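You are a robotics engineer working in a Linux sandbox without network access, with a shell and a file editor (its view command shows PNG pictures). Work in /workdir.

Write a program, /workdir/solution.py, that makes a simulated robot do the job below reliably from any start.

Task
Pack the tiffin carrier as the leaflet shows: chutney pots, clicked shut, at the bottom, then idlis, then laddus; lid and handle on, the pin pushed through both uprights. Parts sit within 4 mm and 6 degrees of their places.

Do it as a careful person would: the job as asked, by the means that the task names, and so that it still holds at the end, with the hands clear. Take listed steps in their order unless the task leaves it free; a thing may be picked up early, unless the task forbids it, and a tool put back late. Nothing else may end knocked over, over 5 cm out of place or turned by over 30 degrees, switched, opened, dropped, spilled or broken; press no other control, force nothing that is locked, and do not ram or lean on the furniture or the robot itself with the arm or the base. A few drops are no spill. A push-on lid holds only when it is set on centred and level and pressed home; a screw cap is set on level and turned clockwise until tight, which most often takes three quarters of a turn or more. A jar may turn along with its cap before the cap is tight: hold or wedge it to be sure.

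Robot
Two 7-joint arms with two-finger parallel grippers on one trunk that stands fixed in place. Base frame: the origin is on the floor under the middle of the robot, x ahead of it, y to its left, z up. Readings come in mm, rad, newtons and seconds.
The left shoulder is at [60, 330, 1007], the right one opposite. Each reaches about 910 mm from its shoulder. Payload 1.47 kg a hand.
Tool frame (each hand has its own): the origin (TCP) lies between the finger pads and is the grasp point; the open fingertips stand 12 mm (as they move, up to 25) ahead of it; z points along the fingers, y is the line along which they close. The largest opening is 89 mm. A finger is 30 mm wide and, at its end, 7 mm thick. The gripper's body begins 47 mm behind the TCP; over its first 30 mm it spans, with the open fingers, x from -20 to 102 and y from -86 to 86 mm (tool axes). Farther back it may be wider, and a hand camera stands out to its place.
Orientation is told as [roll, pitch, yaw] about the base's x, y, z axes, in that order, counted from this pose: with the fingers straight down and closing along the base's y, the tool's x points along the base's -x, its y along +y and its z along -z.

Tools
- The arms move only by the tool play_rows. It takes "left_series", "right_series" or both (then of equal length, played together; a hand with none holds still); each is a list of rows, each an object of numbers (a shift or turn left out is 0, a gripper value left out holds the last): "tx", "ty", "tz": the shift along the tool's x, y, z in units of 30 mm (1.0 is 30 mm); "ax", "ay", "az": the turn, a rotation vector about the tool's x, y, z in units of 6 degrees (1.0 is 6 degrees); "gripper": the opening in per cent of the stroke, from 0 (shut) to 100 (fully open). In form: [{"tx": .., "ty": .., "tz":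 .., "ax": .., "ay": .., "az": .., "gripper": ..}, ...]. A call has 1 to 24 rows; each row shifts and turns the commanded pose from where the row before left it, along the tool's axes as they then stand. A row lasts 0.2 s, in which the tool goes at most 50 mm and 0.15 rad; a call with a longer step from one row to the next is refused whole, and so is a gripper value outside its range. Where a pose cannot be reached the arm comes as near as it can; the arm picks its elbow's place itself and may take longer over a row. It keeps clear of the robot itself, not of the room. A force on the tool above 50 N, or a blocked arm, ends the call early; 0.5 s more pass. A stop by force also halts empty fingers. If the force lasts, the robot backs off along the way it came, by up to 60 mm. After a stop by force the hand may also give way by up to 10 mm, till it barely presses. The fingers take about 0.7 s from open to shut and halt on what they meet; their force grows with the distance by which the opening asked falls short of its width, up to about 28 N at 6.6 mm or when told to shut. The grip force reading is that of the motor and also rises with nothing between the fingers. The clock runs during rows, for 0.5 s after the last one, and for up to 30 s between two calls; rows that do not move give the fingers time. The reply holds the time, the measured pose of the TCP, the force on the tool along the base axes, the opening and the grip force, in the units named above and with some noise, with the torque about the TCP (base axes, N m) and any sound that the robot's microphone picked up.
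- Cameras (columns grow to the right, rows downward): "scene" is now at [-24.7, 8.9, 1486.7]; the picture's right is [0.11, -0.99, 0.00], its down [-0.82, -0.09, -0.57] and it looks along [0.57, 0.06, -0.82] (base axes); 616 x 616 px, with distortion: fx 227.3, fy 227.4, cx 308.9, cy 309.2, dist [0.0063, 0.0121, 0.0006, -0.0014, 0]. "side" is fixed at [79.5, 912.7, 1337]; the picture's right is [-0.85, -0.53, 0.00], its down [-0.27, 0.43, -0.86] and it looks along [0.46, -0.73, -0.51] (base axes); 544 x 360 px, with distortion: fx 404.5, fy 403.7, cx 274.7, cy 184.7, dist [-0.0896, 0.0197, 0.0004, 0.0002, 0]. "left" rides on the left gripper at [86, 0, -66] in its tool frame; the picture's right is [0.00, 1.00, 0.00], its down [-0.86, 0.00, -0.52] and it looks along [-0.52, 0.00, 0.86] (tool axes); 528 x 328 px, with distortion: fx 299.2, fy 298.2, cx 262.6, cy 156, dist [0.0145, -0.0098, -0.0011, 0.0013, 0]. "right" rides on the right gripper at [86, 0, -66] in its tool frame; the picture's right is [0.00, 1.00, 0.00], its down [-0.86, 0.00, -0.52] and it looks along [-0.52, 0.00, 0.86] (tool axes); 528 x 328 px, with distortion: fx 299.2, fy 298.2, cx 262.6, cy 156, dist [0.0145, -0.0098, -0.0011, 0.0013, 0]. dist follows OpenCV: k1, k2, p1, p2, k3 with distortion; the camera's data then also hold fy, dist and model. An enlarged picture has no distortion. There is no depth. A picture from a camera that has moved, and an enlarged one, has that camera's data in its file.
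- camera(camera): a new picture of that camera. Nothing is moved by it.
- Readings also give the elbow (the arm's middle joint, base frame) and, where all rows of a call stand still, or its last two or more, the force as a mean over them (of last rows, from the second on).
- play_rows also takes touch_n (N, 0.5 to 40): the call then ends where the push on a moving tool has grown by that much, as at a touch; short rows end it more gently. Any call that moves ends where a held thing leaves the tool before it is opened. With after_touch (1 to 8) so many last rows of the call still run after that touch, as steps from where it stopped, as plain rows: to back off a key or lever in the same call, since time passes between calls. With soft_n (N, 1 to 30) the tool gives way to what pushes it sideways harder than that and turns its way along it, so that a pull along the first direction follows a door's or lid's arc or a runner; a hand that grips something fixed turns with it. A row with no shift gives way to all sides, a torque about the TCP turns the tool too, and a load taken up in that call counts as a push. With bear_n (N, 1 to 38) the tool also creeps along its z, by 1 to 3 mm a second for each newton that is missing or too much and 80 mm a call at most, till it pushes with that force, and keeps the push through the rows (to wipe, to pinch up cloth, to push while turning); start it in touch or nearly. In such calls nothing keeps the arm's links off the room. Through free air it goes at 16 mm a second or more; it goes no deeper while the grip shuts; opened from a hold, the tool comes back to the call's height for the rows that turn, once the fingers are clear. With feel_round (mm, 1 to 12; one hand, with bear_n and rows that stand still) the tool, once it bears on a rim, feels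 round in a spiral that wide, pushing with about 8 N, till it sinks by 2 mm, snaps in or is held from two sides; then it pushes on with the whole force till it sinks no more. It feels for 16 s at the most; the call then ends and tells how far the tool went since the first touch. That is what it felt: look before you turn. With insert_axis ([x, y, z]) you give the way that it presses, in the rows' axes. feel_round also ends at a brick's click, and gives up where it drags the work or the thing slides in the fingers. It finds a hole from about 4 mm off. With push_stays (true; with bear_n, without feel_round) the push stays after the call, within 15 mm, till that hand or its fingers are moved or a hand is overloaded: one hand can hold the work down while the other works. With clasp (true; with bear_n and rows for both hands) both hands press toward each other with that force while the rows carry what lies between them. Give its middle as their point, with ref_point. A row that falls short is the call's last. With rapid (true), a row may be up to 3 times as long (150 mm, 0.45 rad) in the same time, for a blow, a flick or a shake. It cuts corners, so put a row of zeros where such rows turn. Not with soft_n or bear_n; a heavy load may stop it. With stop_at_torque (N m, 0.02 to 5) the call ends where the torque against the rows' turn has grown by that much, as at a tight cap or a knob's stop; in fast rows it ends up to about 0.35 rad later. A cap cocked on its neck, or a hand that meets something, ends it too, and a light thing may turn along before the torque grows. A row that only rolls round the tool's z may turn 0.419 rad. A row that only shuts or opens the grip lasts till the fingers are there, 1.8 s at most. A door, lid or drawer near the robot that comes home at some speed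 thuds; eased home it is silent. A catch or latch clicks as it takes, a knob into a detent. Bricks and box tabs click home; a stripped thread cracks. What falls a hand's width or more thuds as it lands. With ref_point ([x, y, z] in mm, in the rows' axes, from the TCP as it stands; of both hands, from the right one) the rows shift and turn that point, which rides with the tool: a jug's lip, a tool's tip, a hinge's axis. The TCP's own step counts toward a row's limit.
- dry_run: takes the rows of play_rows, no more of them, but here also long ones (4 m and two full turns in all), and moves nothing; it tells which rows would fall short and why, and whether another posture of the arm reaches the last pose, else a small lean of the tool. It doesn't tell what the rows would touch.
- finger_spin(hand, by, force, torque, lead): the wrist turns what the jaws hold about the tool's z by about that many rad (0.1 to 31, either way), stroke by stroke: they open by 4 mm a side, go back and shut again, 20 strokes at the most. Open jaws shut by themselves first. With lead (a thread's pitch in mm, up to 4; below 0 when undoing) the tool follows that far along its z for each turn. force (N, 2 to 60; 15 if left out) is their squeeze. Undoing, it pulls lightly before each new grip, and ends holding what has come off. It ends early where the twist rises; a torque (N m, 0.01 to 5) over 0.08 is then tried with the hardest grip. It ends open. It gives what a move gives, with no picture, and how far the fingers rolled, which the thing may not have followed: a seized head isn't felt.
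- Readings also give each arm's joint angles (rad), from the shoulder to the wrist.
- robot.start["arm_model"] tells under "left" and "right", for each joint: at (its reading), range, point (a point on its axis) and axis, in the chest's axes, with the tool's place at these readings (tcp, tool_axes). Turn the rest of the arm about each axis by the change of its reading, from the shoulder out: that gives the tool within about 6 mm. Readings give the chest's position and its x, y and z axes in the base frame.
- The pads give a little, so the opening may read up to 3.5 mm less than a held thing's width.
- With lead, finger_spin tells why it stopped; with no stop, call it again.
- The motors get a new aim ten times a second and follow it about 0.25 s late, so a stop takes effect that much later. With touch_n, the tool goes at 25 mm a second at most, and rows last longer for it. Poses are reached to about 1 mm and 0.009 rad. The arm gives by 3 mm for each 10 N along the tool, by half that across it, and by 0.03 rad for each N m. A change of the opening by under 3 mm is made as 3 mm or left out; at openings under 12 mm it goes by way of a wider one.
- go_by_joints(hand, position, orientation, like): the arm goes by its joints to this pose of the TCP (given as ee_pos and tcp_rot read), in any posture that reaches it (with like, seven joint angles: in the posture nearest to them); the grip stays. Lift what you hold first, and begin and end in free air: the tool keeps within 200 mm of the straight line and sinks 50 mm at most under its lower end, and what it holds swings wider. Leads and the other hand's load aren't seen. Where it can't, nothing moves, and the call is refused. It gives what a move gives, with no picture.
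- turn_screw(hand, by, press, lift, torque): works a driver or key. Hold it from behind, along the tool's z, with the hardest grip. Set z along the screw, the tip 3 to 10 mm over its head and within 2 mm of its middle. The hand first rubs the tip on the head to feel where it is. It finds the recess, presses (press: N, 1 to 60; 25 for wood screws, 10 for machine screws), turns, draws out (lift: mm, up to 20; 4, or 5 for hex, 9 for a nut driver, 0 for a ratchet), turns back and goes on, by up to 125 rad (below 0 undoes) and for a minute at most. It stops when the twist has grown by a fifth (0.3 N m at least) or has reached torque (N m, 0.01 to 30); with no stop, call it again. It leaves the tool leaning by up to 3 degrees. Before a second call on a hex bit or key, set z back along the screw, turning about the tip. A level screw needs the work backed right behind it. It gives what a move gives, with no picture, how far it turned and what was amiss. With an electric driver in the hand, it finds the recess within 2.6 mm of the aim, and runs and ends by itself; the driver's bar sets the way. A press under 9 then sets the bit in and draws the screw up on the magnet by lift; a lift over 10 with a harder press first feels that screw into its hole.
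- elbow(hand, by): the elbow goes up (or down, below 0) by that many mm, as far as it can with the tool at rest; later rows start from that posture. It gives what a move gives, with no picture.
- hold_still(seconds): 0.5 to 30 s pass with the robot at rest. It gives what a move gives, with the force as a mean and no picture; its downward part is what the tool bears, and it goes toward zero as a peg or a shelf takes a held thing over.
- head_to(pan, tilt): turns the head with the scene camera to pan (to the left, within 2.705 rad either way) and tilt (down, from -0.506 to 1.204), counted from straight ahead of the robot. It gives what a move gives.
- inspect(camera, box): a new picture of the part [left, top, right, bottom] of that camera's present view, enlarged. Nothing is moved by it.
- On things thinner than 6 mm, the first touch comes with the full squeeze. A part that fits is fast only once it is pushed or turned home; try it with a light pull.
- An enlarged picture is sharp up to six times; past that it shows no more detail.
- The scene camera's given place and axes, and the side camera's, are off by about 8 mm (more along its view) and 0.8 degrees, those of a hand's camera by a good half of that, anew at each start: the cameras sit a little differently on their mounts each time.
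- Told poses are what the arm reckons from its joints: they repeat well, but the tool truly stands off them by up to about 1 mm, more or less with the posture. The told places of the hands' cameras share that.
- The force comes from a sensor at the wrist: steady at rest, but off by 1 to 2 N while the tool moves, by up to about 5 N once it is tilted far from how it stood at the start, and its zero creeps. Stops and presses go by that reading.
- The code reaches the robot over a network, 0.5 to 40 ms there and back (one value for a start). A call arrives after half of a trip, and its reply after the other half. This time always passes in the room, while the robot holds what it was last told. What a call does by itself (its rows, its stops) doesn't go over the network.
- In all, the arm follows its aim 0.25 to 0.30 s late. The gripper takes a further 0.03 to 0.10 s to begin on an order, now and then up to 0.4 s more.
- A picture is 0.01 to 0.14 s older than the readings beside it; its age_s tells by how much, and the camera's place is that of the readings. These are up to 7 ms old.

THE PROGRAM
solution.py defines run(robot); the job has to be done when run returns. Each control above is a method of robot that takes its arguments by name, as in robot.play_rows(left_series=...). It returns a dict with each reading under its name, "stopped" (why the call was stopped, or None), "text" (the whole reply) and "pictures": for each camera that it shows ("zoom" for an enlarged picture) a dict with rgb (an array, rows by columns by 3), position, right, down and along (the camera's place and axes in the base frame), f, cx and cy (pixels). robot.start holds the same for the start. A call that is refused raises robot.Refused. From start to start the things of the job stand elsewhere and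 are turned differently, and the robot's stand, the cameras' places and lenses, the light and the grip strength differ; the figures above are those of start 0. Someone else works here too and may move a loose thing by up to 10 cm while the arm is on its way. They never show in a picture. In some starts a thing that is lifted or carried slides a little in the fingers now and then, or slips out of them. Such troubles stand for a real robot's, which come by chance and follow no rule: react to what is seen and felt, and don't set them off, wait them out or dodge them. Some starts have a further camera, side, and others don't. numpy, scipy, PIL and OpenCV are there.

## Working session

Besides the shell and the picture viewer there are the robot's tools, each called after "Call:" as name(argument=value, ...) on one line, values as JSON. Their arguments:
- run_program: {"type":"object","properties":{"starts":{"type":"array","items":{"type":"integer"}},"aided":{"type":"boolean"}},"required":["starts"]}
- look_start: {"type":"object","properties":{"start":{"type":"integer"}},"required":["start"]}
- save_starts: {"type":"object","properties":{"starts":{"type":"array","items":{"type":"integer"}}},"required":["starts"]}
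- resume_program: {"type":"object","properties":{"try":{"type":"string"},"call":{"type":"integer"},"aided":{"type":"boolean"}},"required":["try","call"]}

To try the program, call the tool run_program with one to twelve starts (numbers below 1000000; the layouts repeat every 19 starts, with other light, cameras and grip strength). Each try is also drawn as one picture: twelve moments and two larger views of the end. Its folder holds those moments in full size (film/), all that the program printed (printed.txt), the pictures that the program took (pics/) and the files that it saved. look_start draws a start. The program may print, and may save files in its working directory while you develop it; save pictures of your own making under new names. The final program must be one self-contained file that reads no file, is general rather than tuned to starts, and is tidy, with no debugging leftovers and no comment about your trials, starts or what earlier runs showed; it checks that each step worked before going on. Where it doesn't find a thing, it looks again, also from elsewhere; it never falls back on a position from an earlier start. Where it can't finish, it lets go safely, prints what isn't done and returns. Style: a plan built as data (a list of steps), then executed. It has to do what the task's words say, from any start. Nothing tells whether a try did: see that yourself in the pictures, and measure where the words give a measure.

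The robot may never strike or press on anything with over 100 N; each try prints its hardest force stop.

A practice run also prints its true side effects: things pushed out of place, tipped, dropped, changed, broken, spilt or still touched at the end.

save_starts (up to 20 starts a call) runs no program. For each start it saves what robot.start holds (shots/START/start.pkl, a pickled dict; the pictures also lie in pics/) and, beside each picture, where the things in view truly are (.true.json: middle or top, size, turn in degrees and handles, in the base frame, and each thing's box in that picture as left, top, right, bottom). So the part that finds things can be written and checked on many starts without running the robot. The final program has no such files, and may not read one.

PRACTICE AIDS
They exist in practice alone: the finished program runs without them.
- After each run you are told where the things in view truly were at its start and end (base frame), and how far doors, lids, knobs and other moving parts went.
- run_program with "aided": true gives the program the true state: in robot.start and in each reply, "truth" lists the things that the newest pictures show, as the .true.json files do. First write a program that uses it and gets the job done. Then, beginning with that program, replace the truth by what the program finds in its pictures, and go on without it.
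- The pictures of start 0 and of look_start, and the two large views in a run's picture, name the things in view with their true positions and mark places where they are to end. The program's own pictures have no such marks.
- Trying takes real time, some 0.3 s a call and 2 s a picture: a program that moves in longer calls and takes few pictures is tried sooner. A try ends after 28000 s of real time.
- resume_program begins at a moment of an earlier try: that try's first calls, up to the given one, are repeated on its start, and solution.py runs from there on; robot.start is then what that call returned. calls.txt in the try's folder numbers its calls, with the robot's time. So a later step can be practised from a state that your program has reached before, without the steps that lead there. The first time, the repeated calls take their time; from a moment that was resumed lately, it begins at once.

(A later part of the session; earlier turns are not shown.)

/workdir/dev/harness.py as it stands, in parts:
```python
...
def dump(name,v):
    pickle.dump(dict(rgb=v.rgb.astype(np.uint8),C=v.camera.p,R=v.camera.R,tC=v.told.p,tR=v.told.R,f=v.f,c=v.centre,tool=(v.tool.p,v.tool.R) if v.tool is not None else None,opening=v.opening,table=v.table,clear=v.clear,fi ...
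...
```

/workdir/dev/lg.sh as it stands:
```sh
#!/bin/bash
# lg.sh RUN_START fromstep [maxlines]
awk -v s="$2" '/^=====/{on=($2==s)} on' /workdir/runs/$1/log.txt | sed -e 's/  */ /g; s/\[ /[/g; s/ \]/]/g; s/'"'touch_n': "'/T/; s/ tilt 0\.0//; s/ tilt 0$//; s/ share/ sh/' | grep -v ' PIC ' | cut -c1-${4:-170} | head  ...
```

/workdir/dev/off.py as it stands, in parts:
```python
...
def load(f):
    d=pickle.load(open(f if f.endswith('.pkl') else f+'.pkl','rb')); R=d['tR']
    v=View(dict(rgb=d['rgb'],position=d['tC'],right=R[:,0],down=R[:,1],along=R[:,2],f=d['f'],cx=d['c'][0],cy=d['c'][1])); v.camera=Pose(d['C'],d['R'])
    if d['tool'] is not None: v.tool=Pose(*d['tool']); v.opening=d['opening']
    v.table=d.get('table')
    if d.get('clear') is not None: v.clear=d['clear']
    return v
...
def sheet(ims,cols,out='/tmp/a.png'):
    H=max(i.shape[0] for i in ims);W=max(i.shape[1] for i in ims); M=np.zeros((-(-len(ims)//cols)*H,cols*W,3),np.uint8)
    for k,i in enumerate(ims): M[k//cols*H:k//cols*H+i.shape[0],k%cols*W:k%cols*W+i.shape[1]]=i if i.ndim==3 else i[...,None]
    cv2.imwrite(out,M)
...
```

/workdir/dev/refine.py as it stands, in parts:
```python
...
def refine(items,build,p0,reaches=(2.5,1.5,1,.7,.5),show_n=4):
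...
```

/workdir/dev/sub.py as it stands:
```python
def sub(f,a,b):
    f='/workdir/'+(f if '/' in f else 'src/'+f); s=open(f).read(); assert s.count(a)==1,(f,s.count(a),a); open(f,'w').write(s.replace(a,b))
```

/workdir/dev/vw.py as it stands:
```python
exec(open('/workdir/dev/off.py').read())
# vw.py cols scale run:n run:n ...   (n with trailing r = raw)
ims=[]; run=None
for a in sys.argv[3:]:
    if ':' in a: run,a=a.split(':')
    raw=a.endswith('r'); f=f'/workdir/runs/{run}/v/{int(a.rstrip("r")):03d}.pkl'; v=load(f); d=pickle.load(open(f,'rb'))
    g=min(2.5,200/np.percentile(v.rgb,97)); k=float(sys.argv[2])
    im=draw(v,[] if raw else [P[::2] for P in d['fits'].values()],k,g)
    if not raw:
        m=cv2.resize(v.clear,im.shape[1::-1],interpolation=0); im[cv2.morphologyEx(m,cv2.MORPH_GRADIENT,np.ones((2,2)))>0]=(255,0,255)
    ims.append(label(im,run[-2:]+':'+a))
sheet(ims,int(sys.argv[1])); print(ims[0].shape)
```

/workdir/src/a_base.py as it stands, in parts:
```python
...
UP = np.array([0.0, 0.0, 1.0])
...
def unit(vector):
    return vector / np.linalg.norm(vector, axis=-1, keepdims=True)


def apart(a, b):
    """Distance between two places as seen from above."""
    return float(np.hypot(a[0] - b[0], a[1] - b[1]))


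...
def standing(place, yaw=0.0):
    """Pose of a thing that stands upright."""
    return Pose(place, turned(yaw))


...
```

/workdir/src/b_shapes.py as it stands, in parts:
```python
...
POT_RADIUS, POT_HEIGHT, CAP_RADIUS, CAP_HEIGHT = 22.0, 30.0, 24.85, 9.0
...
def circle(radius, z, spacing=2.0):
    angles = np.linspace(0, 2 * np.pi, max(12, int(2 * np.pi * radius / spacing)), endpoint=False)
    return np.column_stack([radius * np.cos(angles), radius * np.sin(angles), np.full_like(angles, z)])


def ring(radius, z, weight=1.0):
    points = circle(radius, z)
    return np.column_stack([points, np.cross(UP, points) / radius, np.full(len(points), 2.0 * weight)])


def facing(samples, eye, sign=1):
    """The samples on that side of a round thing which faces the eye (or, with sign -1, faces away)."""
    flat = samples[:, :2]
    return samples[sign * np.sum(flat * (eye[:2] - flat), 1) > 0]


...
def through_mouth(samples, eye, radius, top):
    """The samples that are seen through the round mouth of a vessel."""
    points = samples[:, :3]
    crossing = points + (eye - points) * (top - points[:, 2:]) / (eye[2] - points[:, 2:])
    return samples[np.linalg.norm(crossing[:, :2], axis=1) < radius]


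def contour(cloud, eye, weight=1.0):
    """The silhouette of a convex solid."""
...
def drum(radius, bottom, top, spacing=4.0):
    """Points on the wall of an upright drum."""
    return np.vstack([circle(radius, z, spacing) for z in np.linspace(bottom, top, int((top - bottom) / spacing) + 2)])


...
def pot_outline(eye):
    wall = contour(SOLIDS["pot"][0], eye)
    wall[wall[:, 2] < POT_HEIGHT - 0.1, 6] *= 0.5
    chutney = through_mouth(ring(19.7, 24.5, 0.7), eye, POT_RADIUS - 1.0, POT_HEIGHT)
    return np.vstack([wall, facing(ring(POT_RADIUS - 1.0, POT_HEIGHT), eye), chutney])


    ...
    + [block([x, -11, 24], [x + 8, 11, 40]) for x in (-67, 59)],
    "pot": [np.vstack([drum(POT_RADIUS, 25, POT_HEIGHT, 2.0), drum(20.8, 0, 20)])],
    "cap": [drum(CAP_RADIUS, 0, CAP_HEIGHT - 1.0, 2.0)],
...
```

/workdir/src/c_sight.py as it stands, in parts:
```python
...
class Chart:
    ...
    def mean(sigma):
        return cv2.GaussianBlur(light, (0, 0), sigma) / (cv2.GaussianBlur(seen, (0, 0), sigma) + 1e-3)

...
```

View /tmp/a.png

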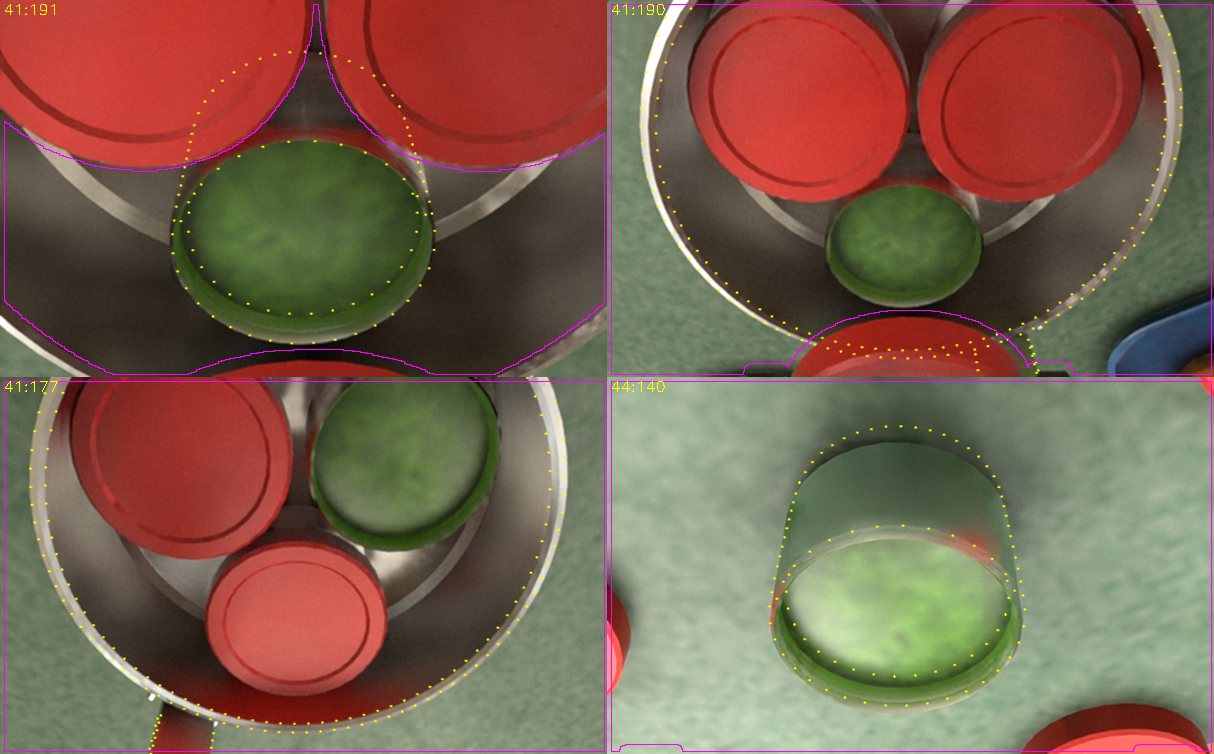

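```bash
cd /workdir; cat dev/off.py | head -50; grep -h -B2 "held pot" runs/035_start41/log.txt runs/035_start44/log.txt | grep "PIC [lr]" | tr '\n' ' '; python3 dev/vw.py 2 1.15 035_start41:106 035_start44:145 035_start41:101 035_start44:140r
```

```text
import sys,pickle,glob,json; sys.path.insert(0,'/workdir')
exec(''.join(open(f).read() for f in sorted(glob.glob('/workdir/src/*.py')))+open('/workdir/dev/dbg.py').read())
def load(f):
    d=pickle.load(open(f if f.endswith('.pkl') else f+'.pkl','rb')); R=d['tR']
    v=View(dict(rgb=d['rgb'],position=d['tC'],right=R[:,0],down=R[:,1],along=R[:,2],f=d['f'],cx=d['c'][0],cy=d['c'][1])); v.camera=Pose(d['C'],d['R'])
    if d['tool'] is not None: v.tool=Pose(*d['tool']); v.opening=d['opening']
    v.table=d.get('table')
    if d.get('clear') is not None: v.clear=d['clear']
    return v
def startview(i,c):
    p=pickle.load(open(f'/workdir/shots/{i}/start.pkl','rb'))['pictures'][c]
    K=np.array([[p['f'],0,p['cx']],[0,p['fy'],p['cy']],[0,0,1]]); K2=K.copy(); K2[1,1]=p['f']
    return View(dict(p,rgb=cv2.undistort(p['rgb'],K,p['dist'],None,K2)))
def draw(v,lines,k=2,gain=1.0,col=(0,255,255)):
    im=cv2.resize(np.clip(v.rgb[:,:,::-1]*gain,0,255).astype(np.uint8),None,fx=k,fy=k,interpolation=cv2.INTER_CUBIC)
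    for P in lines:
        for q in (v.pixels(np.atleast_2d(P))+.5)*k-.5:
            if abs(q).max()<1e4: cv2.circle(im,tuple(int(a) for a in (q*16).round()),10,col,-1,cv2.LINE_AA,4)
    return im
def sheet(ims,cols,out='/tmp/a.png'):
    H=max(i.shape[0] for i in ims);W=max(i.shape[1] for i in ims); M=np.zeros((-(-len(ims)//cols)*H,cols*W,3),np.uint8)
    for k,i in enumerate(ims): M[k//cols*H:k//cols*H+i.shape[0],k%cols*W:k%cols*W+i.shape[1]]=i if i.ndim==3 else i[...,None]
    cv2.imwrite(out,M)
def label(im,t):
    im=np.ascontiguousarray(im); cv2.putText(im,str(t),(3,14),0,0.5,(0,255,255),1); return im
def gradn(v,P,Tn,sig=0.8):
    if not hasattr(v,'_g'):
        L=cv2.GaussianBlur(np.log(v.rgb+10),(0,0),sig); v._g=(cv2.Sobel(L,-1,1,0)/8,cv2.Sobel(L,-1,0,1)/8)
    a=v.pixels(P); t=v.pixels(P+Tn)-a; t/=np.linalg.norm(t,axis=-1,keepdims=True); a=a.astype(np.float32)
    gx,gy=(cv2.remap(g,a[...,0],a[...,1],cv2.INTER_LINEAR) for g in v._g)
    return np.sqrt(((gx*t[...,1:]-gy*t[...,:1])**2).mean(-1))
def rzmap(vs,c,rs,zs):
    th=np.radians(np.arange(0,360,3)); out=np.zeros((len(zs),len(rs)))
    for i,z in enumerate(zs):
        P=np.stack([c[0]+np.outer(rs,np.cos(th)),c[1]+np.outer(rs,np.sin(th)),np.full((len(rs),len(th)),z)],-1); T=np.stack([-np.sin(th),np.cos(th),0*th],-1)*.1
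        out[i]=sum(np.tanh(gradn(v,P,T)/.05).mean(1) for v in vs)/len(vs)
    return out
def plane(v,O,ax,ay,w,h,k,gain=1.5,step=5):
    O,ax,ay=map(np.array,(O,ax,ay)); U,V=np.meshgrid(np.arange(w[0],w[1],1/k),np.arange(h[0],h[1],1/k))
    uv=v.pixels(O+U[...,None]*ax+V[...,None]*ay).astype(np.float32)
    im=np.clip(cv2.remap(v.rgb,uv[...,0],uv[...,1],cv2.INTER_CUBIC)[:,:,::-1]*gain,0,255).astype(np.uint8).copy()
    for a in range(int(np.ceil(w[0]/step))*step,int(w[1]),step):
        x=int((a-w[0])*k); cv2.putText(im,str(a),(x-8,im.shape[0]-3),0,.35,(0,255,255))
        for b in range(int(np.ceil(h[0]/step))*step,int(h[1]),step): cv2.circle(im,(x,int((b-h[0])*k)),1,(0,255,255),-1)
    for b in range(int(np.ceil(h[0]/step))*step,int(h[1]),step): cv2.putText(im,str(b),(0,int((b-h[0])*k)+4),0,.35,(0,255,255))
    return im

def show(v,items,k=1,gain=1.0):
    return draw(v,[p(o(p.inverse()(v.camera.p))[::2,:3]) for o,p in items],k,gain)
SETS=sorted(glob.glob('/workdir/runs/013_*'))+['/workdir/runs/012_start22']
72 PIC left 75 PIC left 89 PIC left 92 PIC left 106 PIC left 109 PIC left 111 PIC left 114 PIC left 128 PIC left 131 PIC left 145 PIC left 148 PIC left (377, 607, 3)
```

View /tmp/a.png

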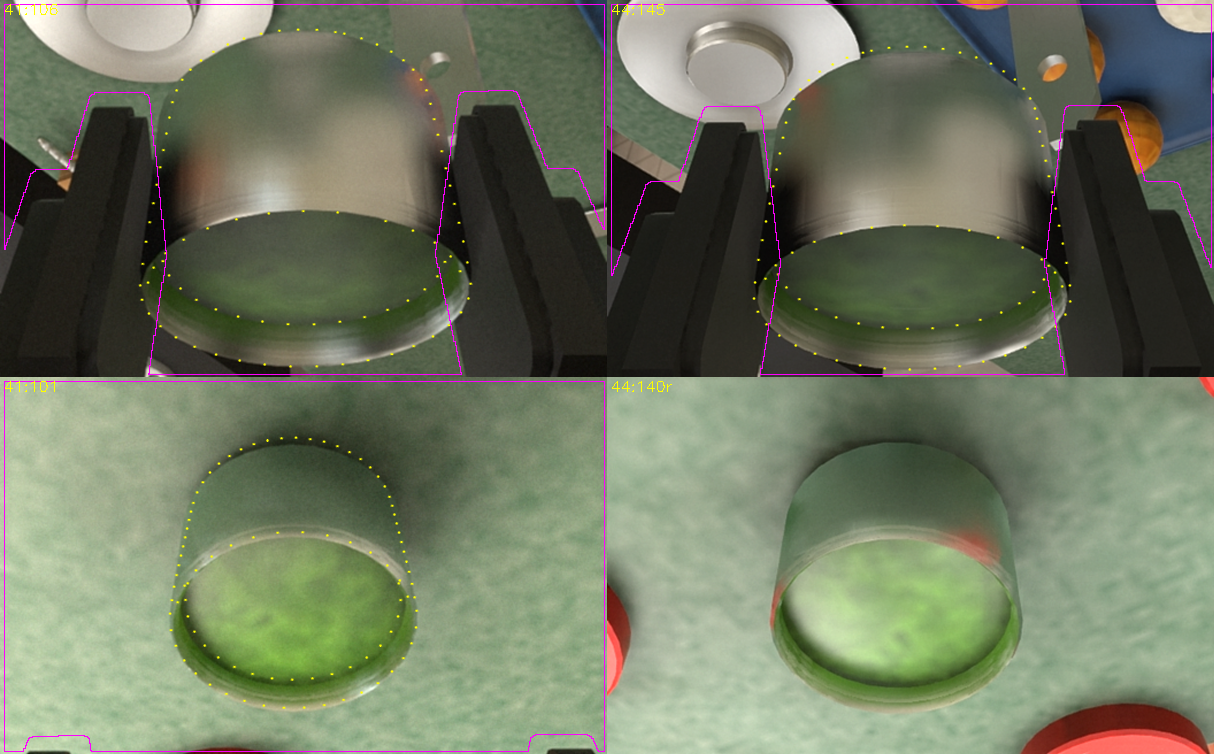

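```bash
cd /workdir; cat dev/refine.py; cat > /tmp/p1.py <<'E'
exec(open('/workdir/dev/off.py').read())
# collect all views in which a pot or cap was fitted
out=[]
for f in sorted(glob.glob('/workdir/runs/03[45]*/v/*.pkl')):
    d=pickle.load(open(f,'rb')); K=[k for k in d['fits'] if k[0] in('pot','pot_held')]
    if not K or not d['truth']: continue
    T=d['truth']; T=T['things'] if isinstance(T,dict) else T; P=d['fits'][K[0]]; c=P.mean(0)
    T=[t for t in T if 'pot' in t['name']]
    if not T: continue
    t=min(T,key=lambda t:apart(t['centre'],c)); p=np.array([*t['centre'][:2],t['foot_top_z'][0]],float)
    kind='held' if any(k[0]=='pot_held' for k in K) else 'table' if p[2]<743 else 'tin'
    if apart(p,c)<10: out.append((f,kind,p,t['tilt']))
pickle.dump(out,open('/tmp/pots.pkl','wb')); print({k:sum(o[1]==k for o in out) for k in('held','table','tin')})
E
python3 /tmp/p1.py
```

```text
exec(open('/workdir/dev/off.py').read())
from scipy.spatial import cKDTree
def refine(items,build,p0,reaches=(2.5,1.5,1,.7,.5),show_n=4):
    "items: (view,pose,freedom axes list)"
    names=list(p0); P=np.array([p0[k] for k in names],float); poses=[it[1] for it in items]
    def curve(v,pose,P):
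        s=build(**dict(zip(names,P)))(pose.inverse()(v.camera.p)); return s
    for r in reaches:
        E=[]
        for i,(v,_,fr) in enumerate(items):
            poses[i],su,_=fit([v],build(**dict(zip(names,P))),poses[i],fr,reach=r,leeway=min(r,.5))
            s=curve(v,poses[i],P); s=s[v.shows(poses[i](s[:,:3]))]; g=v.grain(poses[i].p)
            sp,n,off,cl=nearest_edges(v,s,poses[i],max(1.5,r/g)); k=cl>.4; E.append((sp+n*off[:,None])[k])
        fr=[np.flatnonzero(it[2][:3]) for it in items]; ix=np.cumsum([len(P)]+[len(f) for f in fr])
        def one(i,P,d):
            v=items[i][0]; sh=np.zeros(3); sh[fr[i]]=d; pose=poses[i]*Pose(sh); s=curve(v,pose,P)
            sp,n=v.trace(pose(s[:,:3]),s[:,3:6]@pose.R.T); j=cKDTree(sp).query(E[i])[1]; return np.sum((E[i]-sp[j])*n[j],1)*v.grain(pose.p)
        for it in range(3):
            rows=[];rs=[]
            for i in range(len(items)):
                z=np.zeros(len(fr[i])); r0=one(i,P,z); J=np.zeros((len(r0),ix[-1]))
                for a in range(len(P)): J[:,a]=np.clip((one(i,P+.03*np.eye(len(P))[a],z)-r0)/.03,-3,3)
                for a in range(len(z)): J[:,ix[i]+a]=np.clip((one(i,P,.03*np.eye(len(z))[a])-r0)/.03,-3,3)
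                w=1/np.sqrt(1+(r0/(.4*r))**2)**2; rows.append(J*w[:,None]); rs.append(r0*w)
            J=np.vstack(rows); x=np.linalg.solve(J.T@J+3*np.eye(ix[-1]),-J.T@np.concatenate(rs)); P=P+x[:len(P)]
            for i in range(len(items)): sh=np.zeros(3); sh[fr[i]]=x[ix[i]:ix[i+1]]; poses[i]=poses[i]*Pose(sh)
    o=build(**dict(zip(names,P))); print(dict(zip(names,P.round(2).tolist())))
    print('support',np.round([100*fit([it[0]],o,p,it[2],reach=.6)[1] for it,p in zip(items,poses)]))
    print('moved',' '.join(str(p.p-it[1].p) for it,p in zip(items,poses)))
    ims=[]
    for it,p in list(zip(items,poses))[::max(1,len(items)//show_n)][:show_n]:
        v=it[0]; S=p(o(p.inverse()(v.camera.p))[:,:3]); u=v.pixels(S); lo=np.maximum(u.min(0)-15,0); hi=u.max(0)+15; k=float(np.clip(420/(hi-lo).max(),1,4))
        im=draw(v,[S],k,min(3,220/np.percentile(v.rgb,97))); lo=(lo*k).astype(int); hi=(hi*k).astype(int); ims.append(im[lo[1]:hi[1],lo[0]:hi[0]])
    sheet(ims,min(3,show_n)); return poses
def gather(pattern,name,caller=None):
    for f in sorted(glob.glob(f'/workdir/runs/{pattern}/v/*.pkl')):
        d=pickle.load(open(f,'rb'))
        for k,P in d['fits'].items():
            if k[0]==name and (caller is None or k[1]==caller): yield f,load(f),P,d
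{'held': 42, 'table': 0, 'tin': 0}
```

```bash
cd /workdir; sed -i "s/in('pot','pot_held')/in('pot_outline','pot_held')/" /tmp/p1.py; python3 /tmp/p1.py; cat > /tmp/p2.py <<'E'
exec(open('/workdir/dev/off.py').read())
O=pickle.load(open('/tmp/pots.pkl','rb'))
# side profile: project the meridian plane through the camera and the tangential plane
ims=[]
for f,k,p,t in [o for o in O if o[1]=='held'][::8][:4]:
    v=load(f); d=unit((v.camera.p-p)*[1,1,0]); s=np.cross(UP,d)
    ims.append(cv2.resize(np.clip(v.rgb[:,:,::-1]*1.5,0,255).astype(np.uint8)[:, 110:420],None,fx=1.9,fy=1.9,interpolation=cv2.INTER_CUBIC))
sheet(ims[:2],2)
E
python3 /tmp/p2.py
```

```text
{'held': 42, 'table': 21, 'tin': 59}
```

View /tmp/a.png

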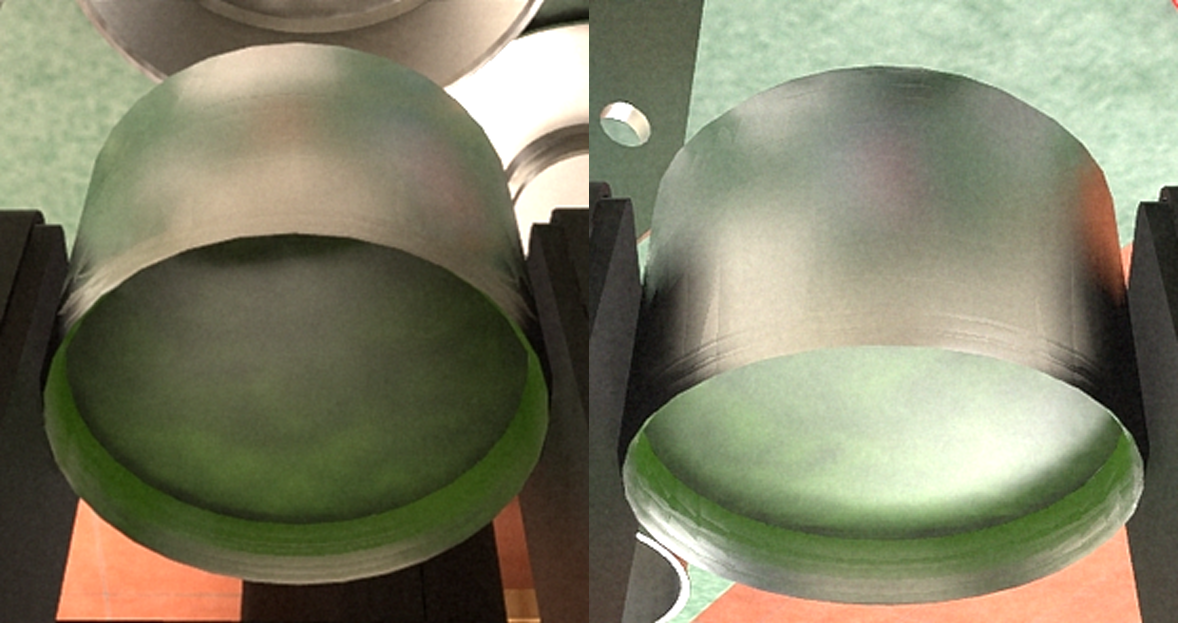

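```bash
cd /workdir; cat > /tmp/p3.py <<'E'
exec(open('/workdir/dev/refine.py').read())
O=pickle.load(open('/tmp/pots.pkl','rb'))
def build(rt,zt,rn,zn,rf,zf,rc,zc):
    cloud=np.vstack([circle(rt,zt),circle(rf,zf)])
    def o(eye):
        wall=contour(cloud,eye); wall[wall[:,2]<zt-.1,6]*=.5
        return np.vstack([wall,facing(ring(rn,zn),eye),through_mouth(ring(rc,zc,.7),eye,rn,zn)])
    return o
items=[(load(f),standing(p),(3,3,0,0,0,0)) for f,k,p,t in O if k=='table']+[(load(f),standing(p),(3,3,0,0,0,0)) for f,k,p,t in O[::2] if k=='held' and t==0]
poses=refine(items,build,dict(rt=22,zt=30,rn=21.2,zn=30,rf=21,zf=2,rc=19.9,zc=24.5),reaches=(1.5,1,.7,.5),show_n=6)
E
python3 /tmp/p3.py | cut -c1-900
```

```text
{'rt': 21.94, 'zt': 29.97, 'rn': 21.2, 'zn': 30.53, 'rf': 22.02, 'zf': 3.71, 'rc': 20.31, 'zc': 24.73}
support [87. 90. 83. 81. 77. 84. 84. 71. 73. 78. 79. 77. 85. 75. 84. 75. 85. 76. 72. 84. 81. 91. 79. 83. 90. 78. 85. 77. 71. 95. 79. 81. 91. 79. 82. 87. 71. 71. 93. 82. 87.]
moved [-0.7 -0.2  0. ] [ 0.1 -0.1  0. ] [-0.  -0.2  0. ] [ 0.4 -0.5  0. ] [ 0.4 -0.5  0. ] [0.2 0.1 0. ] [ 1.  -0.5  0. ] [ 0.6 -0.5  0. ] [0.6 0.1 0. ] [ 1.2 -0.2  0. ] [1.1 0.2 0. ] [1.  0.3 0. ] [ 0.3 -0.2  0. ] [-0.2 -1.1  0. ] [ 0.3 -0.   0. ] [ 0.6 -0.8  0. ] [ 0.4 -0.4  0. ] [-0.4 -1.1  0. ] [ 0.4 -0.6  0. ] [ 1.1 -1.   0. ] [ 1.2 -0.2  0. ] [0.1 0.6 0. ] [ 0.2 -0.4  0. ] [ 0.  -0.2  0. ] [-0.6 -1.   0. ] [-0.5 -0.8  0. ] [0.2 0.3 0. ] [-0.  -0.1  0. ] [0.5 0.8 0. ] [ 1.2 -0.2  0. ] [0.  0.7 0. ] [-0.3 -1.1  0. ] [ 0.5 -0.3  0. ] [ 0.9 -0.8  0. ] [-0.2 -0.4  0. ] [ 0.6 -0.6  0. ] [ 0.3 -1.3  0. ] [-0.1 -0.8  0. ] [ 0.6 -0.4  0. ] [-0.2 -0.6  0. ] [0.6 0.2 0. ]
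```

View /tmp/a.png

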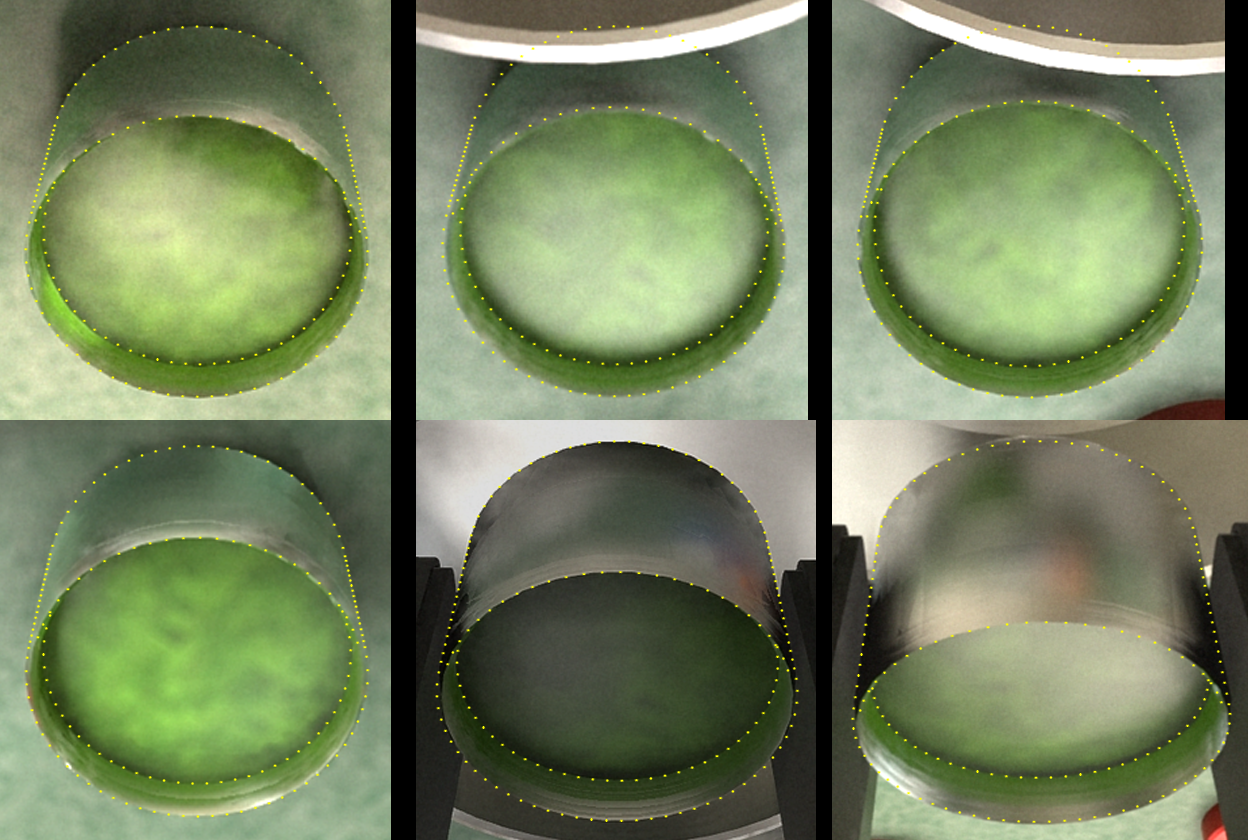

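```bash
cd /workdir; cat > /tmp/e.py <<'E'
exec(open('/workdir/dev/sub.py').read())
sub('b_shapes.py','"pot": [np.vstack([drum(POT_RADIUS, 25, POT_HEIGHT, 2.0), drum(20.8, 0, 20)])],','"pot": [np.vstack([drum(POT_RADIUS, 24, POT_HEIGHT, 2.0), drum(POT_RADIUS, 3.5, 20), circle(18.5, 0)])],')
sub('b_shapes.py','ring(19.7, 24.5, 0.7)','ring(20.3, 24.7, 0.7)')
E
cat dev/sub.py; python3 /tmp/e.py; grep -h "fit lid\|held lid\|fit handle\|held handle" runs/035*/log.txt | sed -e 's/  */ /g' | awk '{for(i=1;i<=NF;i++) if($i=="sup"||$i=="sure") printf "%s-%s:%s ", $1,$2,$(i+1)}'; echo; grep -B2 "fit lid" runs/035_start41/log.txt runs/035_start39/log.txt| grep "PIC [lr]"
```

```text
def sub(f,a,b):
    f='/workdir/'+(f if '/' in f else 'src/'+f); s=open(f).read(); assert s.count(a)==1,(f,s.count(a),a); open(f,'w').write(s.replace(a,b))
fit-lid:0.88 held-lid:0.77 fit-lid:0.77 fit-lid:0.74 fit-handle:0.77 held-handle:0.48 fit-lid:0.73 fit-handle:0.62 fit-lid:0.43 fit-lid:0.89 held-lid:0.82 fit-lid:0.70 fit-lid:0.76 fit-handle:0.73 held-handle:0.55 fit-lid:0.89 fit-handle:0.51 fit-lid:0.69 fit-lid:0.56 fit-lid:0.68 fit-lid:0.56 fit-lid:0.67 fit-lid:0.57 fit-lid:0.69 fit-lid:0.55 fit-lid:0.56 fit-lid:0.79 held-lid:0.81 fit-lid:0.74 fit-lid:0.72 fit-lid:0.73 fit-lid:0.75 fit-lid:0.75 fit-lid:0.69 fit-lid:0.74 fit-lid:0.76 fit-lid:0.73 fit-lid:0.74 fit-lid:0.58 held-lid:0.51 fit-lid:0.39 fit-lid:0.86 held-lid:0.81 fit-lid:0.80 fit-lid:0.80 fit-handle:0.74 held-handle:0.44 fit-lid:0.96 fit-handle:0.45 fit-lid:0.65 fit-lid:0.52 fit-lid:0.53 fit-lid:0.66 fit-lid:0.52 fit-lid:0.52 fit-lid:0.53 fit-lid:0.70 held-lid:0.72 fit-lid:0.58 fit-lid:0.64 fit-handle:0.69 fit-lid:0.79 fit-lid:0.73 fit-handle:0.75 held-handle:0.48 fit-lid:0.92 fit-handle:0.46 fit-lid:0.65 fit-lid:0.52 fit-lid:0.66 
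runs/035_start41/log.txt-441 PIC left
runs/035_start41/log.txt-453 PIC left
runs/035_start39/log.txt-380 PIC left
runs/035_start39/log.txt-392 PIC left
runs/035_start39/log.txt-395 PIC right
runs/035_start39/log.txt-405 PIC right
runs/035_start39/log.txt-412 PIC right
runs/035_start39/log.txt-433 PIC right
runs/035_start39/log.txt-455 PIC right
runs/035_start39/log.txt-478 PIC right
```

```bash
cd /workdir; python3 dev/vw.py 2 1.15 035_start41:441 453 035_start39:392 405
```

```text
(377, 607, 3)
```

View /tmp/a.png

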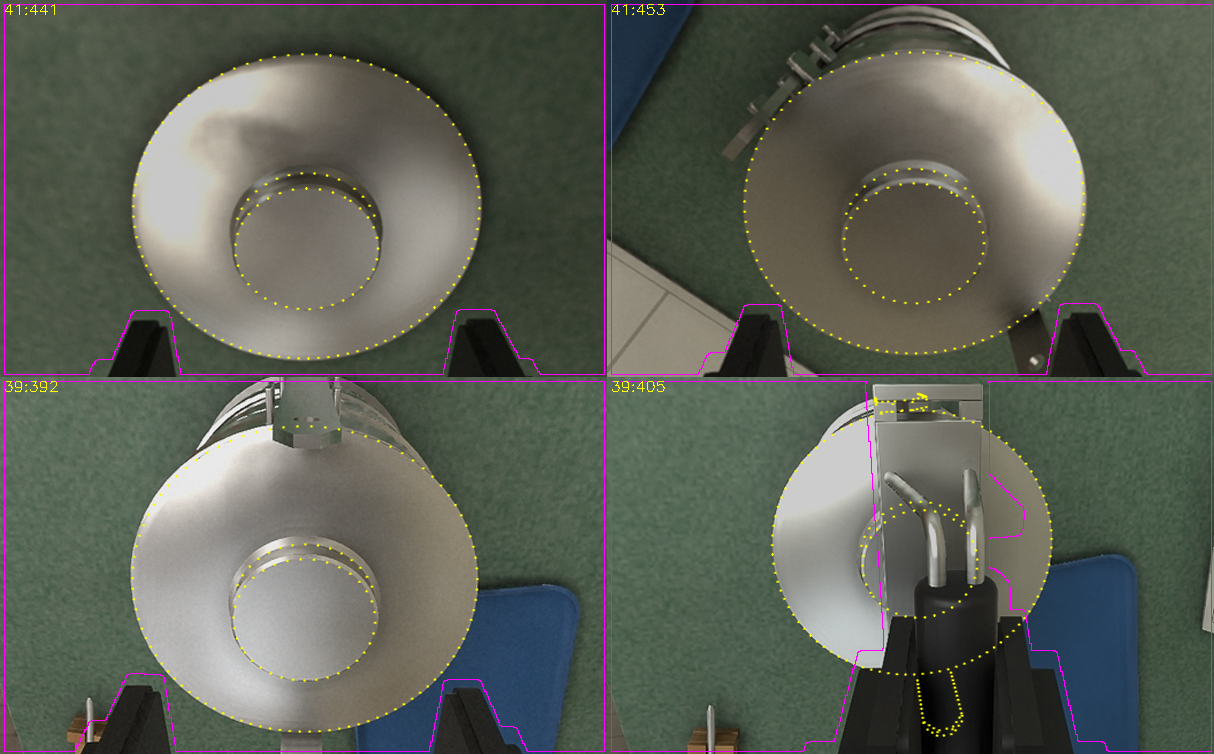

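```bash
cd /workdir; for d in runs/034* runs/035*; do awk '/^=====/{s=$2} /plan tin/{p=$0} /CHECK put tin/{print s, $0, substr(p,index(p,"(")) }' $d/log.txt; done | sed -e 's/  */ /g; s/CHECK put tin . in the frame//; s/array//g; s/np.float64.*//' | cut -c1-150; dev/lg.sh 035_start42 10 22 150
```

```text
14  seen [2.3 1.9 0. ] TRUE [-2. -1. 0.] yaw 1.0 tilt 0 ('left', ([115.1, 0. , 0. ]), ([102.2, 0. , 0. ]), 
2  seen [ 2.4 -0.1 0. ] TRUE [1. 0. 0.] yaw 0.0 tilt 0 ('left', ([80.9, 0. , 0. ]), ([105., 0., 0.]), 
10  seen [0.1 1.2 0. ] TRUE [0. 0. 0.] yaw -1.0 tilt 0 ('left', ([-108.5, 0. , 0. ]), ([74.7, 0. , 0. ]), 
14  seen [-0.1 -0.5 0. ] TRUE [ 0. -1. 0.] yaw 1.0 tilt 0 ('left', ([118.7, 0. , 0. ]), ([103.9, 0. , 0. ]), 
2  seen [-0.9 -0.8 0. ] TRUE [0. 0. 0.] yaw 0.0 tilt 0 ('left', ([-166.5, 0. , 0. ]), ([-89.2, 0. , 0. ]), 
10  seen [ 1.5 -1.4 0. ] TRUE [ 1. -1. 0.] yaw -0.0 tilt 0 ('left', ([-62.6, 0. , 0. ]), ([105.7, 0. , 0. ]), 
14  seen [ 0.1 -1.6 0. ] TRUE [0. 0. 0.] yaw 0.0 tilt 0 ('left', ([ 72.8, -10. , 0. ]), ([ 90.7, -10. , 0. ]), 
2  seen [0.2 2. 0. ] TRUE [0. 1. 0.] yaw 0.0 tilt 0 ('left', ([-61.4, 0. , 0. ]), ([105.5, 0. , 0. ]), 
10  seen [-2. -1.5 0. ] TRUE [-2. -1. 0.] yaw -0.0 tilt 0 ('left', ([-144.4, 0. , 0. ]), ([-104.9, 0. , 0. ]), 
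14  seen [-0.7 -2. 0. ] TRUE [-1. -0. 0.] yaw -1.0 tilt 0 ('left', ([-59.5, 0. , 0. ]), ([59.5, 0. , 0. ]), 
2  seen [0.8 0.7 0. ] TRUE [1. 1. 0.] yaw 1.0 tilt 0 ('left', ([161.2, 0. , 0. ]), ([74.8, 0. , 0. ]), 
10  seen [-0.4 1.2 0. ] TRUE [-1. 1. 0.] yaw 1.0 tilt 0 ('left', ([-179.9, 0. , 0. ]), ([-91.7, 0. , 0. ]), 
14  seen [ 0.2 -0.9 0. ] TRUE [ 0. -1. 0.] yaw 0.0 tilt 0 ('left', ([-51.4, 0. , 0. ]), ([-105.6, 0. , 0. ]), 
2  seen [ 1. -0.4 0. ] TRUE [1. 0. 0.] yaw -1.0 tilt 0 ('left', ([108.9, 0. , 0. ]), ([104.6, 0. , 0. ]), 
10  seen [ 1.1 -1.1 0. ] TRUE [-1. 0. 0.] yaw -1.0 tilt 0 ('left', ([-139., 0., 0.]), ([105.4, 0. , 0. ]), 
14  seen [ 1.1 -0.3 0. ] TRUE [ 1. -1. 0.] yaw -1.0 tilt 0 ('left', ([153.9, 0. , 0. ]), ([61.3, 0. , 0. ]), 
2  seen [ 2.3 -0.4 0. ] TRUE [2. 1. 0.] yaw -1.0 tilt 0 ('left', ([-66.5, 0. , 0. ]), ([105.1, 0. , 0. ]), 
2  seen [0.3 3.1 0. ] TRUE [-1. 2. 0.] yaw -0.0 tilt 0 ('left', ([170.9, 0. , 0. ]), ([102.5, 0. , 0. ]), 
2  seen [0.8 1.9 0. ] TRUE [2. 0.2 0. ] yaw -1.0 tilt 0 ('left', ([103.5, 0. , 0. ]), ([101.8, 0. , 0. ]), 
10  seen [1.2 1. 0. ] TRUE [1. 0.1 0. ] yaw 0.0 tilt 0 ('left', ([139., 0., 0.]), ([99.1, 0. , 0. ]), 
14  seen [-0. 0.5 0. ] TRUE [-1.1 0.9 0. ] yaw 0.0 tilt 0 ('left', ([-75.9, 0. , 0. ]), ([83.2, 0. , 0. ]), 
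2  seen [0.9 3.2 0. ] TRUE [1. 1. 0.] yaw 0.0 tilt 0 ('left', ([149.9, 0. , 0. ]), ([106.5, 0. , 0. ]), 
===== 10 put tin 2 in the frame call 239 t 382.4 cpu 36
 plan tin [541.2 356.1 740.5] ('left', array([-139., 0., 0.]), array([105.4, 0. , 0.]), np.float64(1.1)) 0.2 s
240 play r 13 t 385.9 [379.6 -339.6 1200.3] [120.1 0.2 0.] F [0.2 0. -0.2] w 25.9 0.1 
241 play l 20 t 390.5 [508.9 25.7 984.4] [105.2 -0.2 0.] F [-0.2 0.5 0.7] w 59.8 0.0 
 fit rim [562.7 40.3 744.5] yaw -92.1 d [0.2 -0.6 0.] sup 0.90 sh 1.00 ERR tin [-0.3 0.3 0.5] -2
 fit upright [563.4 41.4 740.5] yaw -90.0 d [0.1 -0.2 0.] sup 0.73 sh 0.72 ERR frame [0.4 0.4 0.5] 0
243 play l 23 t 395.8 [578.6 313.4 844.3] [-139. 0. 0.1] F [-0.3 0.3 0.5] w 27.7 0.0 
 fit rim [541.7 356. 740.5] yaw 26.0 d [-0. -0.1 0.] sup 0.83 sh 0.90 ERR tin [0.7 -0. 0.5] 1
 fit tin [541.7 356. 740.5] yaw 24.6 d [-0. -0. 0.] sup 0.77 sh 0.91 ERR tin [0.7 -0. 0.5] -0
245 play l 10 {T4.0} t 399.2 [578.6 311.7 789.9] [-140.3 0.1 0.1] F [-0.2 0.2 0.8] w 27.7 0.0 
 short 0.7
246 play l 2 t 400.7 [578.6 311.8 789.9] [-140.3 0.1 0.1] F [0. 0.8 0.7] w 5.0 27.2 
247 play l 5 t 402.3 [578.2 312.4 844.8] [-140.3 0.1 0.3] F [-0.1 0.4 -0.7] w 5.0 26.7 
248 play l 24 t 407.6 [507.8 26. 983.8] [105.1 0.1 0.] F [-0.4 0.3 -0.5] w 5.0 27.1 
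 held tin moved [0.3 -0.4 0.4] turn [-0.4 -0.1 -0.7] sure 0.41 ERR tin [1.4 2.5 2.] 0 tilt 0 WAS tin [1. 2.1 1.6] 1
 fit rim [562.8 40.3 744.5] yaw -92.4 d [1.1 0.5 0.] sup 0.83 sh 0.52 ERR tin [-0.2 0.3 0.5] -2
 fit upright [563.2 41.2 740.5] yaw -89.8 d [-0.3 -0.2 0.] sup 0.63 sh 0.50 ERR frame [0.2 0.2 0.5] 0
251 play l 1 t 408.7 [508.1 25.1 983.5] [106. 0.1 0.7] F [-0.3 0.3 -0.6] w 5.0 26.6 
252 play l 21 {T4.0} t 411.2 [507.5 25.1 945.3] [105.9 0. 0.7] F [-0.3 0.4 -0.4] w 5.0 26.8 ['stopped in row 5 ']
 short 107.4
253 play l 1 t 411.9 [508.7 24.7 951.3] [106. 0. 0.7] F [0.1 0.3 -0.4] w 5.0 27.0 
254 play l 1 t 412.8 [508.8 24.4 950.9] [106.3 0.3 0.5] F [-1. 2.6 -0.4] w 5.0 26.6 
```

```bash
cd /workdir; dev/lg.sh 035_start38 20 50 150 | tail -26; grep -B2 "fit pin" runs/035_start39/log.txt runs/035_start38/log.txt runs/035_start42/log.txt| grep "PIC [lr]"
```

```text
 short 0.4
576 play r 2 t 938.9 [514.7 -310.1 771.2] [-76.6 0. 0.] F [0.6 0.3 0.1] w 16.0 28.4 
577 play r 5 t 940.5 [514.7 -309.9 825.8] [-76.6 0. 0.] F [0.6 -0.2 -0.6] w 16.0 28.0 
578 play r 18 t 944.7 [520.3 -139.3 918.4] [-91.8 0.1 0.1] F [0.8 -0.2 -0.5] w 16.0 28.0 
579 play l 16 t 948.7 [604.2 137.1 1078.3] [-140. -10.1 -0.2] F [0.5 0. -0.3] w 88.9 0.0 
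581 play l 15 t 952.3 [391.8 -41.7 1004.1] [-139.3 80.1 0.5] F [0.5 0.4 0.4] w 88.9 0.1 
 fit upright [527.4 101.7 739.9] yaw -91.9 d [-0.3 -0.1 0.] sup 0.64 sh 1.00 ERR frame [-0.6 -0.3 -0.1] 0
 fit shaft [520.2 -133.7 904.9] yaw 87.9 tilt 0.1 d [-0.3 0.7 0.5] sup 0.68 sh 0.77 ERR pin [-0.1 -0.2 9.9] 83 tilt 90
583 play r 1 t 953.3 [519.7 -140.4 915.9] [-91.8 0.1 0.2] F [0.5 -0.1 -0.2] w 15.6 27.9 
584 hold [0.4, 0.7, 0.4] 0.1 [0.5, 0.1, -0.4] 28.0 
585 play r 7 {T4.0} t 956.3 [520. -119.6 916.2] [-91.8 0.1 0.2] F [0.7 -0.1 -0.8] w 15.6 28.4 
 short -0.3
586 hold [0.4, 0.5, 0.4] 0.1 [0.5, -0.1, -0.7] 28.0 
587 play r 14 {T4.0} t 962.5 [523.9 -16.1 916.4] [-91.4 0.1 0.1] F [0.4 0.2 -0.3] w 15.6 27.9 
 short 0.2
588 hold [0.4, 0.5, 0.4] 0.0 [0.2, 0.2, -0.3] 27.9 
589 play r 7 {T4.0} t 965.6 [524.7 6.1 915.8] [-91.6 0.1 0.1] F [1.3 -0.2 -0.5] w 15.6 27.7 
 short -0.0
590 hold [0.2, 0.4, 0.2] 0.1 [1.2, 0.2, -0.5] 28.1 
591 play r 4 {T4.0} t 968.0 [525. 14.3 916.6] [-91.6 0. -0.4] F [0.7 0. 0.] w 15.6 27.8 
 short -0.4
592 hold [0.3, 0.5, 0.1] 0.2 [0.8, 0.2, 0.0] 28.1 
593 play r 2 t 970.2 [524.9 14.1 916.6] [-91.6 0. -0.4] F [0.4 0. 0.3] w 27.3 0.1 
594 play r 5 t 971.8 [525.3 13.6 971.7] [-91.6 0.1 -0.3] F [0.5 -0.4 0.3] w 27.3 0.0 
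 fit pin [524.8 21. 902.3] yaw 87.0 d [-0.1 2. 0.] sup 0.55 sh 0.63 ERR pin [1.8 1.4 9.3] 89 tilt 90
 CHECK push the pin through seen [1.4 0.4 0.] TRUE [74.2 0.7 -9.5] yaw -90.0 tilt 90
runs/035_start39/log.txt-414 PIC right
runs/035_start39/log.txt-435 PIC right
runs/035_start39/log.txt-457 PIC right
runs/035_start39/log.txt-480 PIC right
runs/035_start39/log.txt-501 PIC right
runs/035_start38/log.txt-574 PIC right
runs/035_start38/log.txt-595 PIC right
runs/035_start42/log.txt-467 PIC right
runs/035_start42/log.txt-488 PIC right
runs/035_start42/log.txt-529 PIC right
```

```bash
cd /workdir; python3 dev/vw.py 2 1.15 035_start39:501 035_start42:488 035_start38:582 574
```

```text
(377, 607, 3)
```

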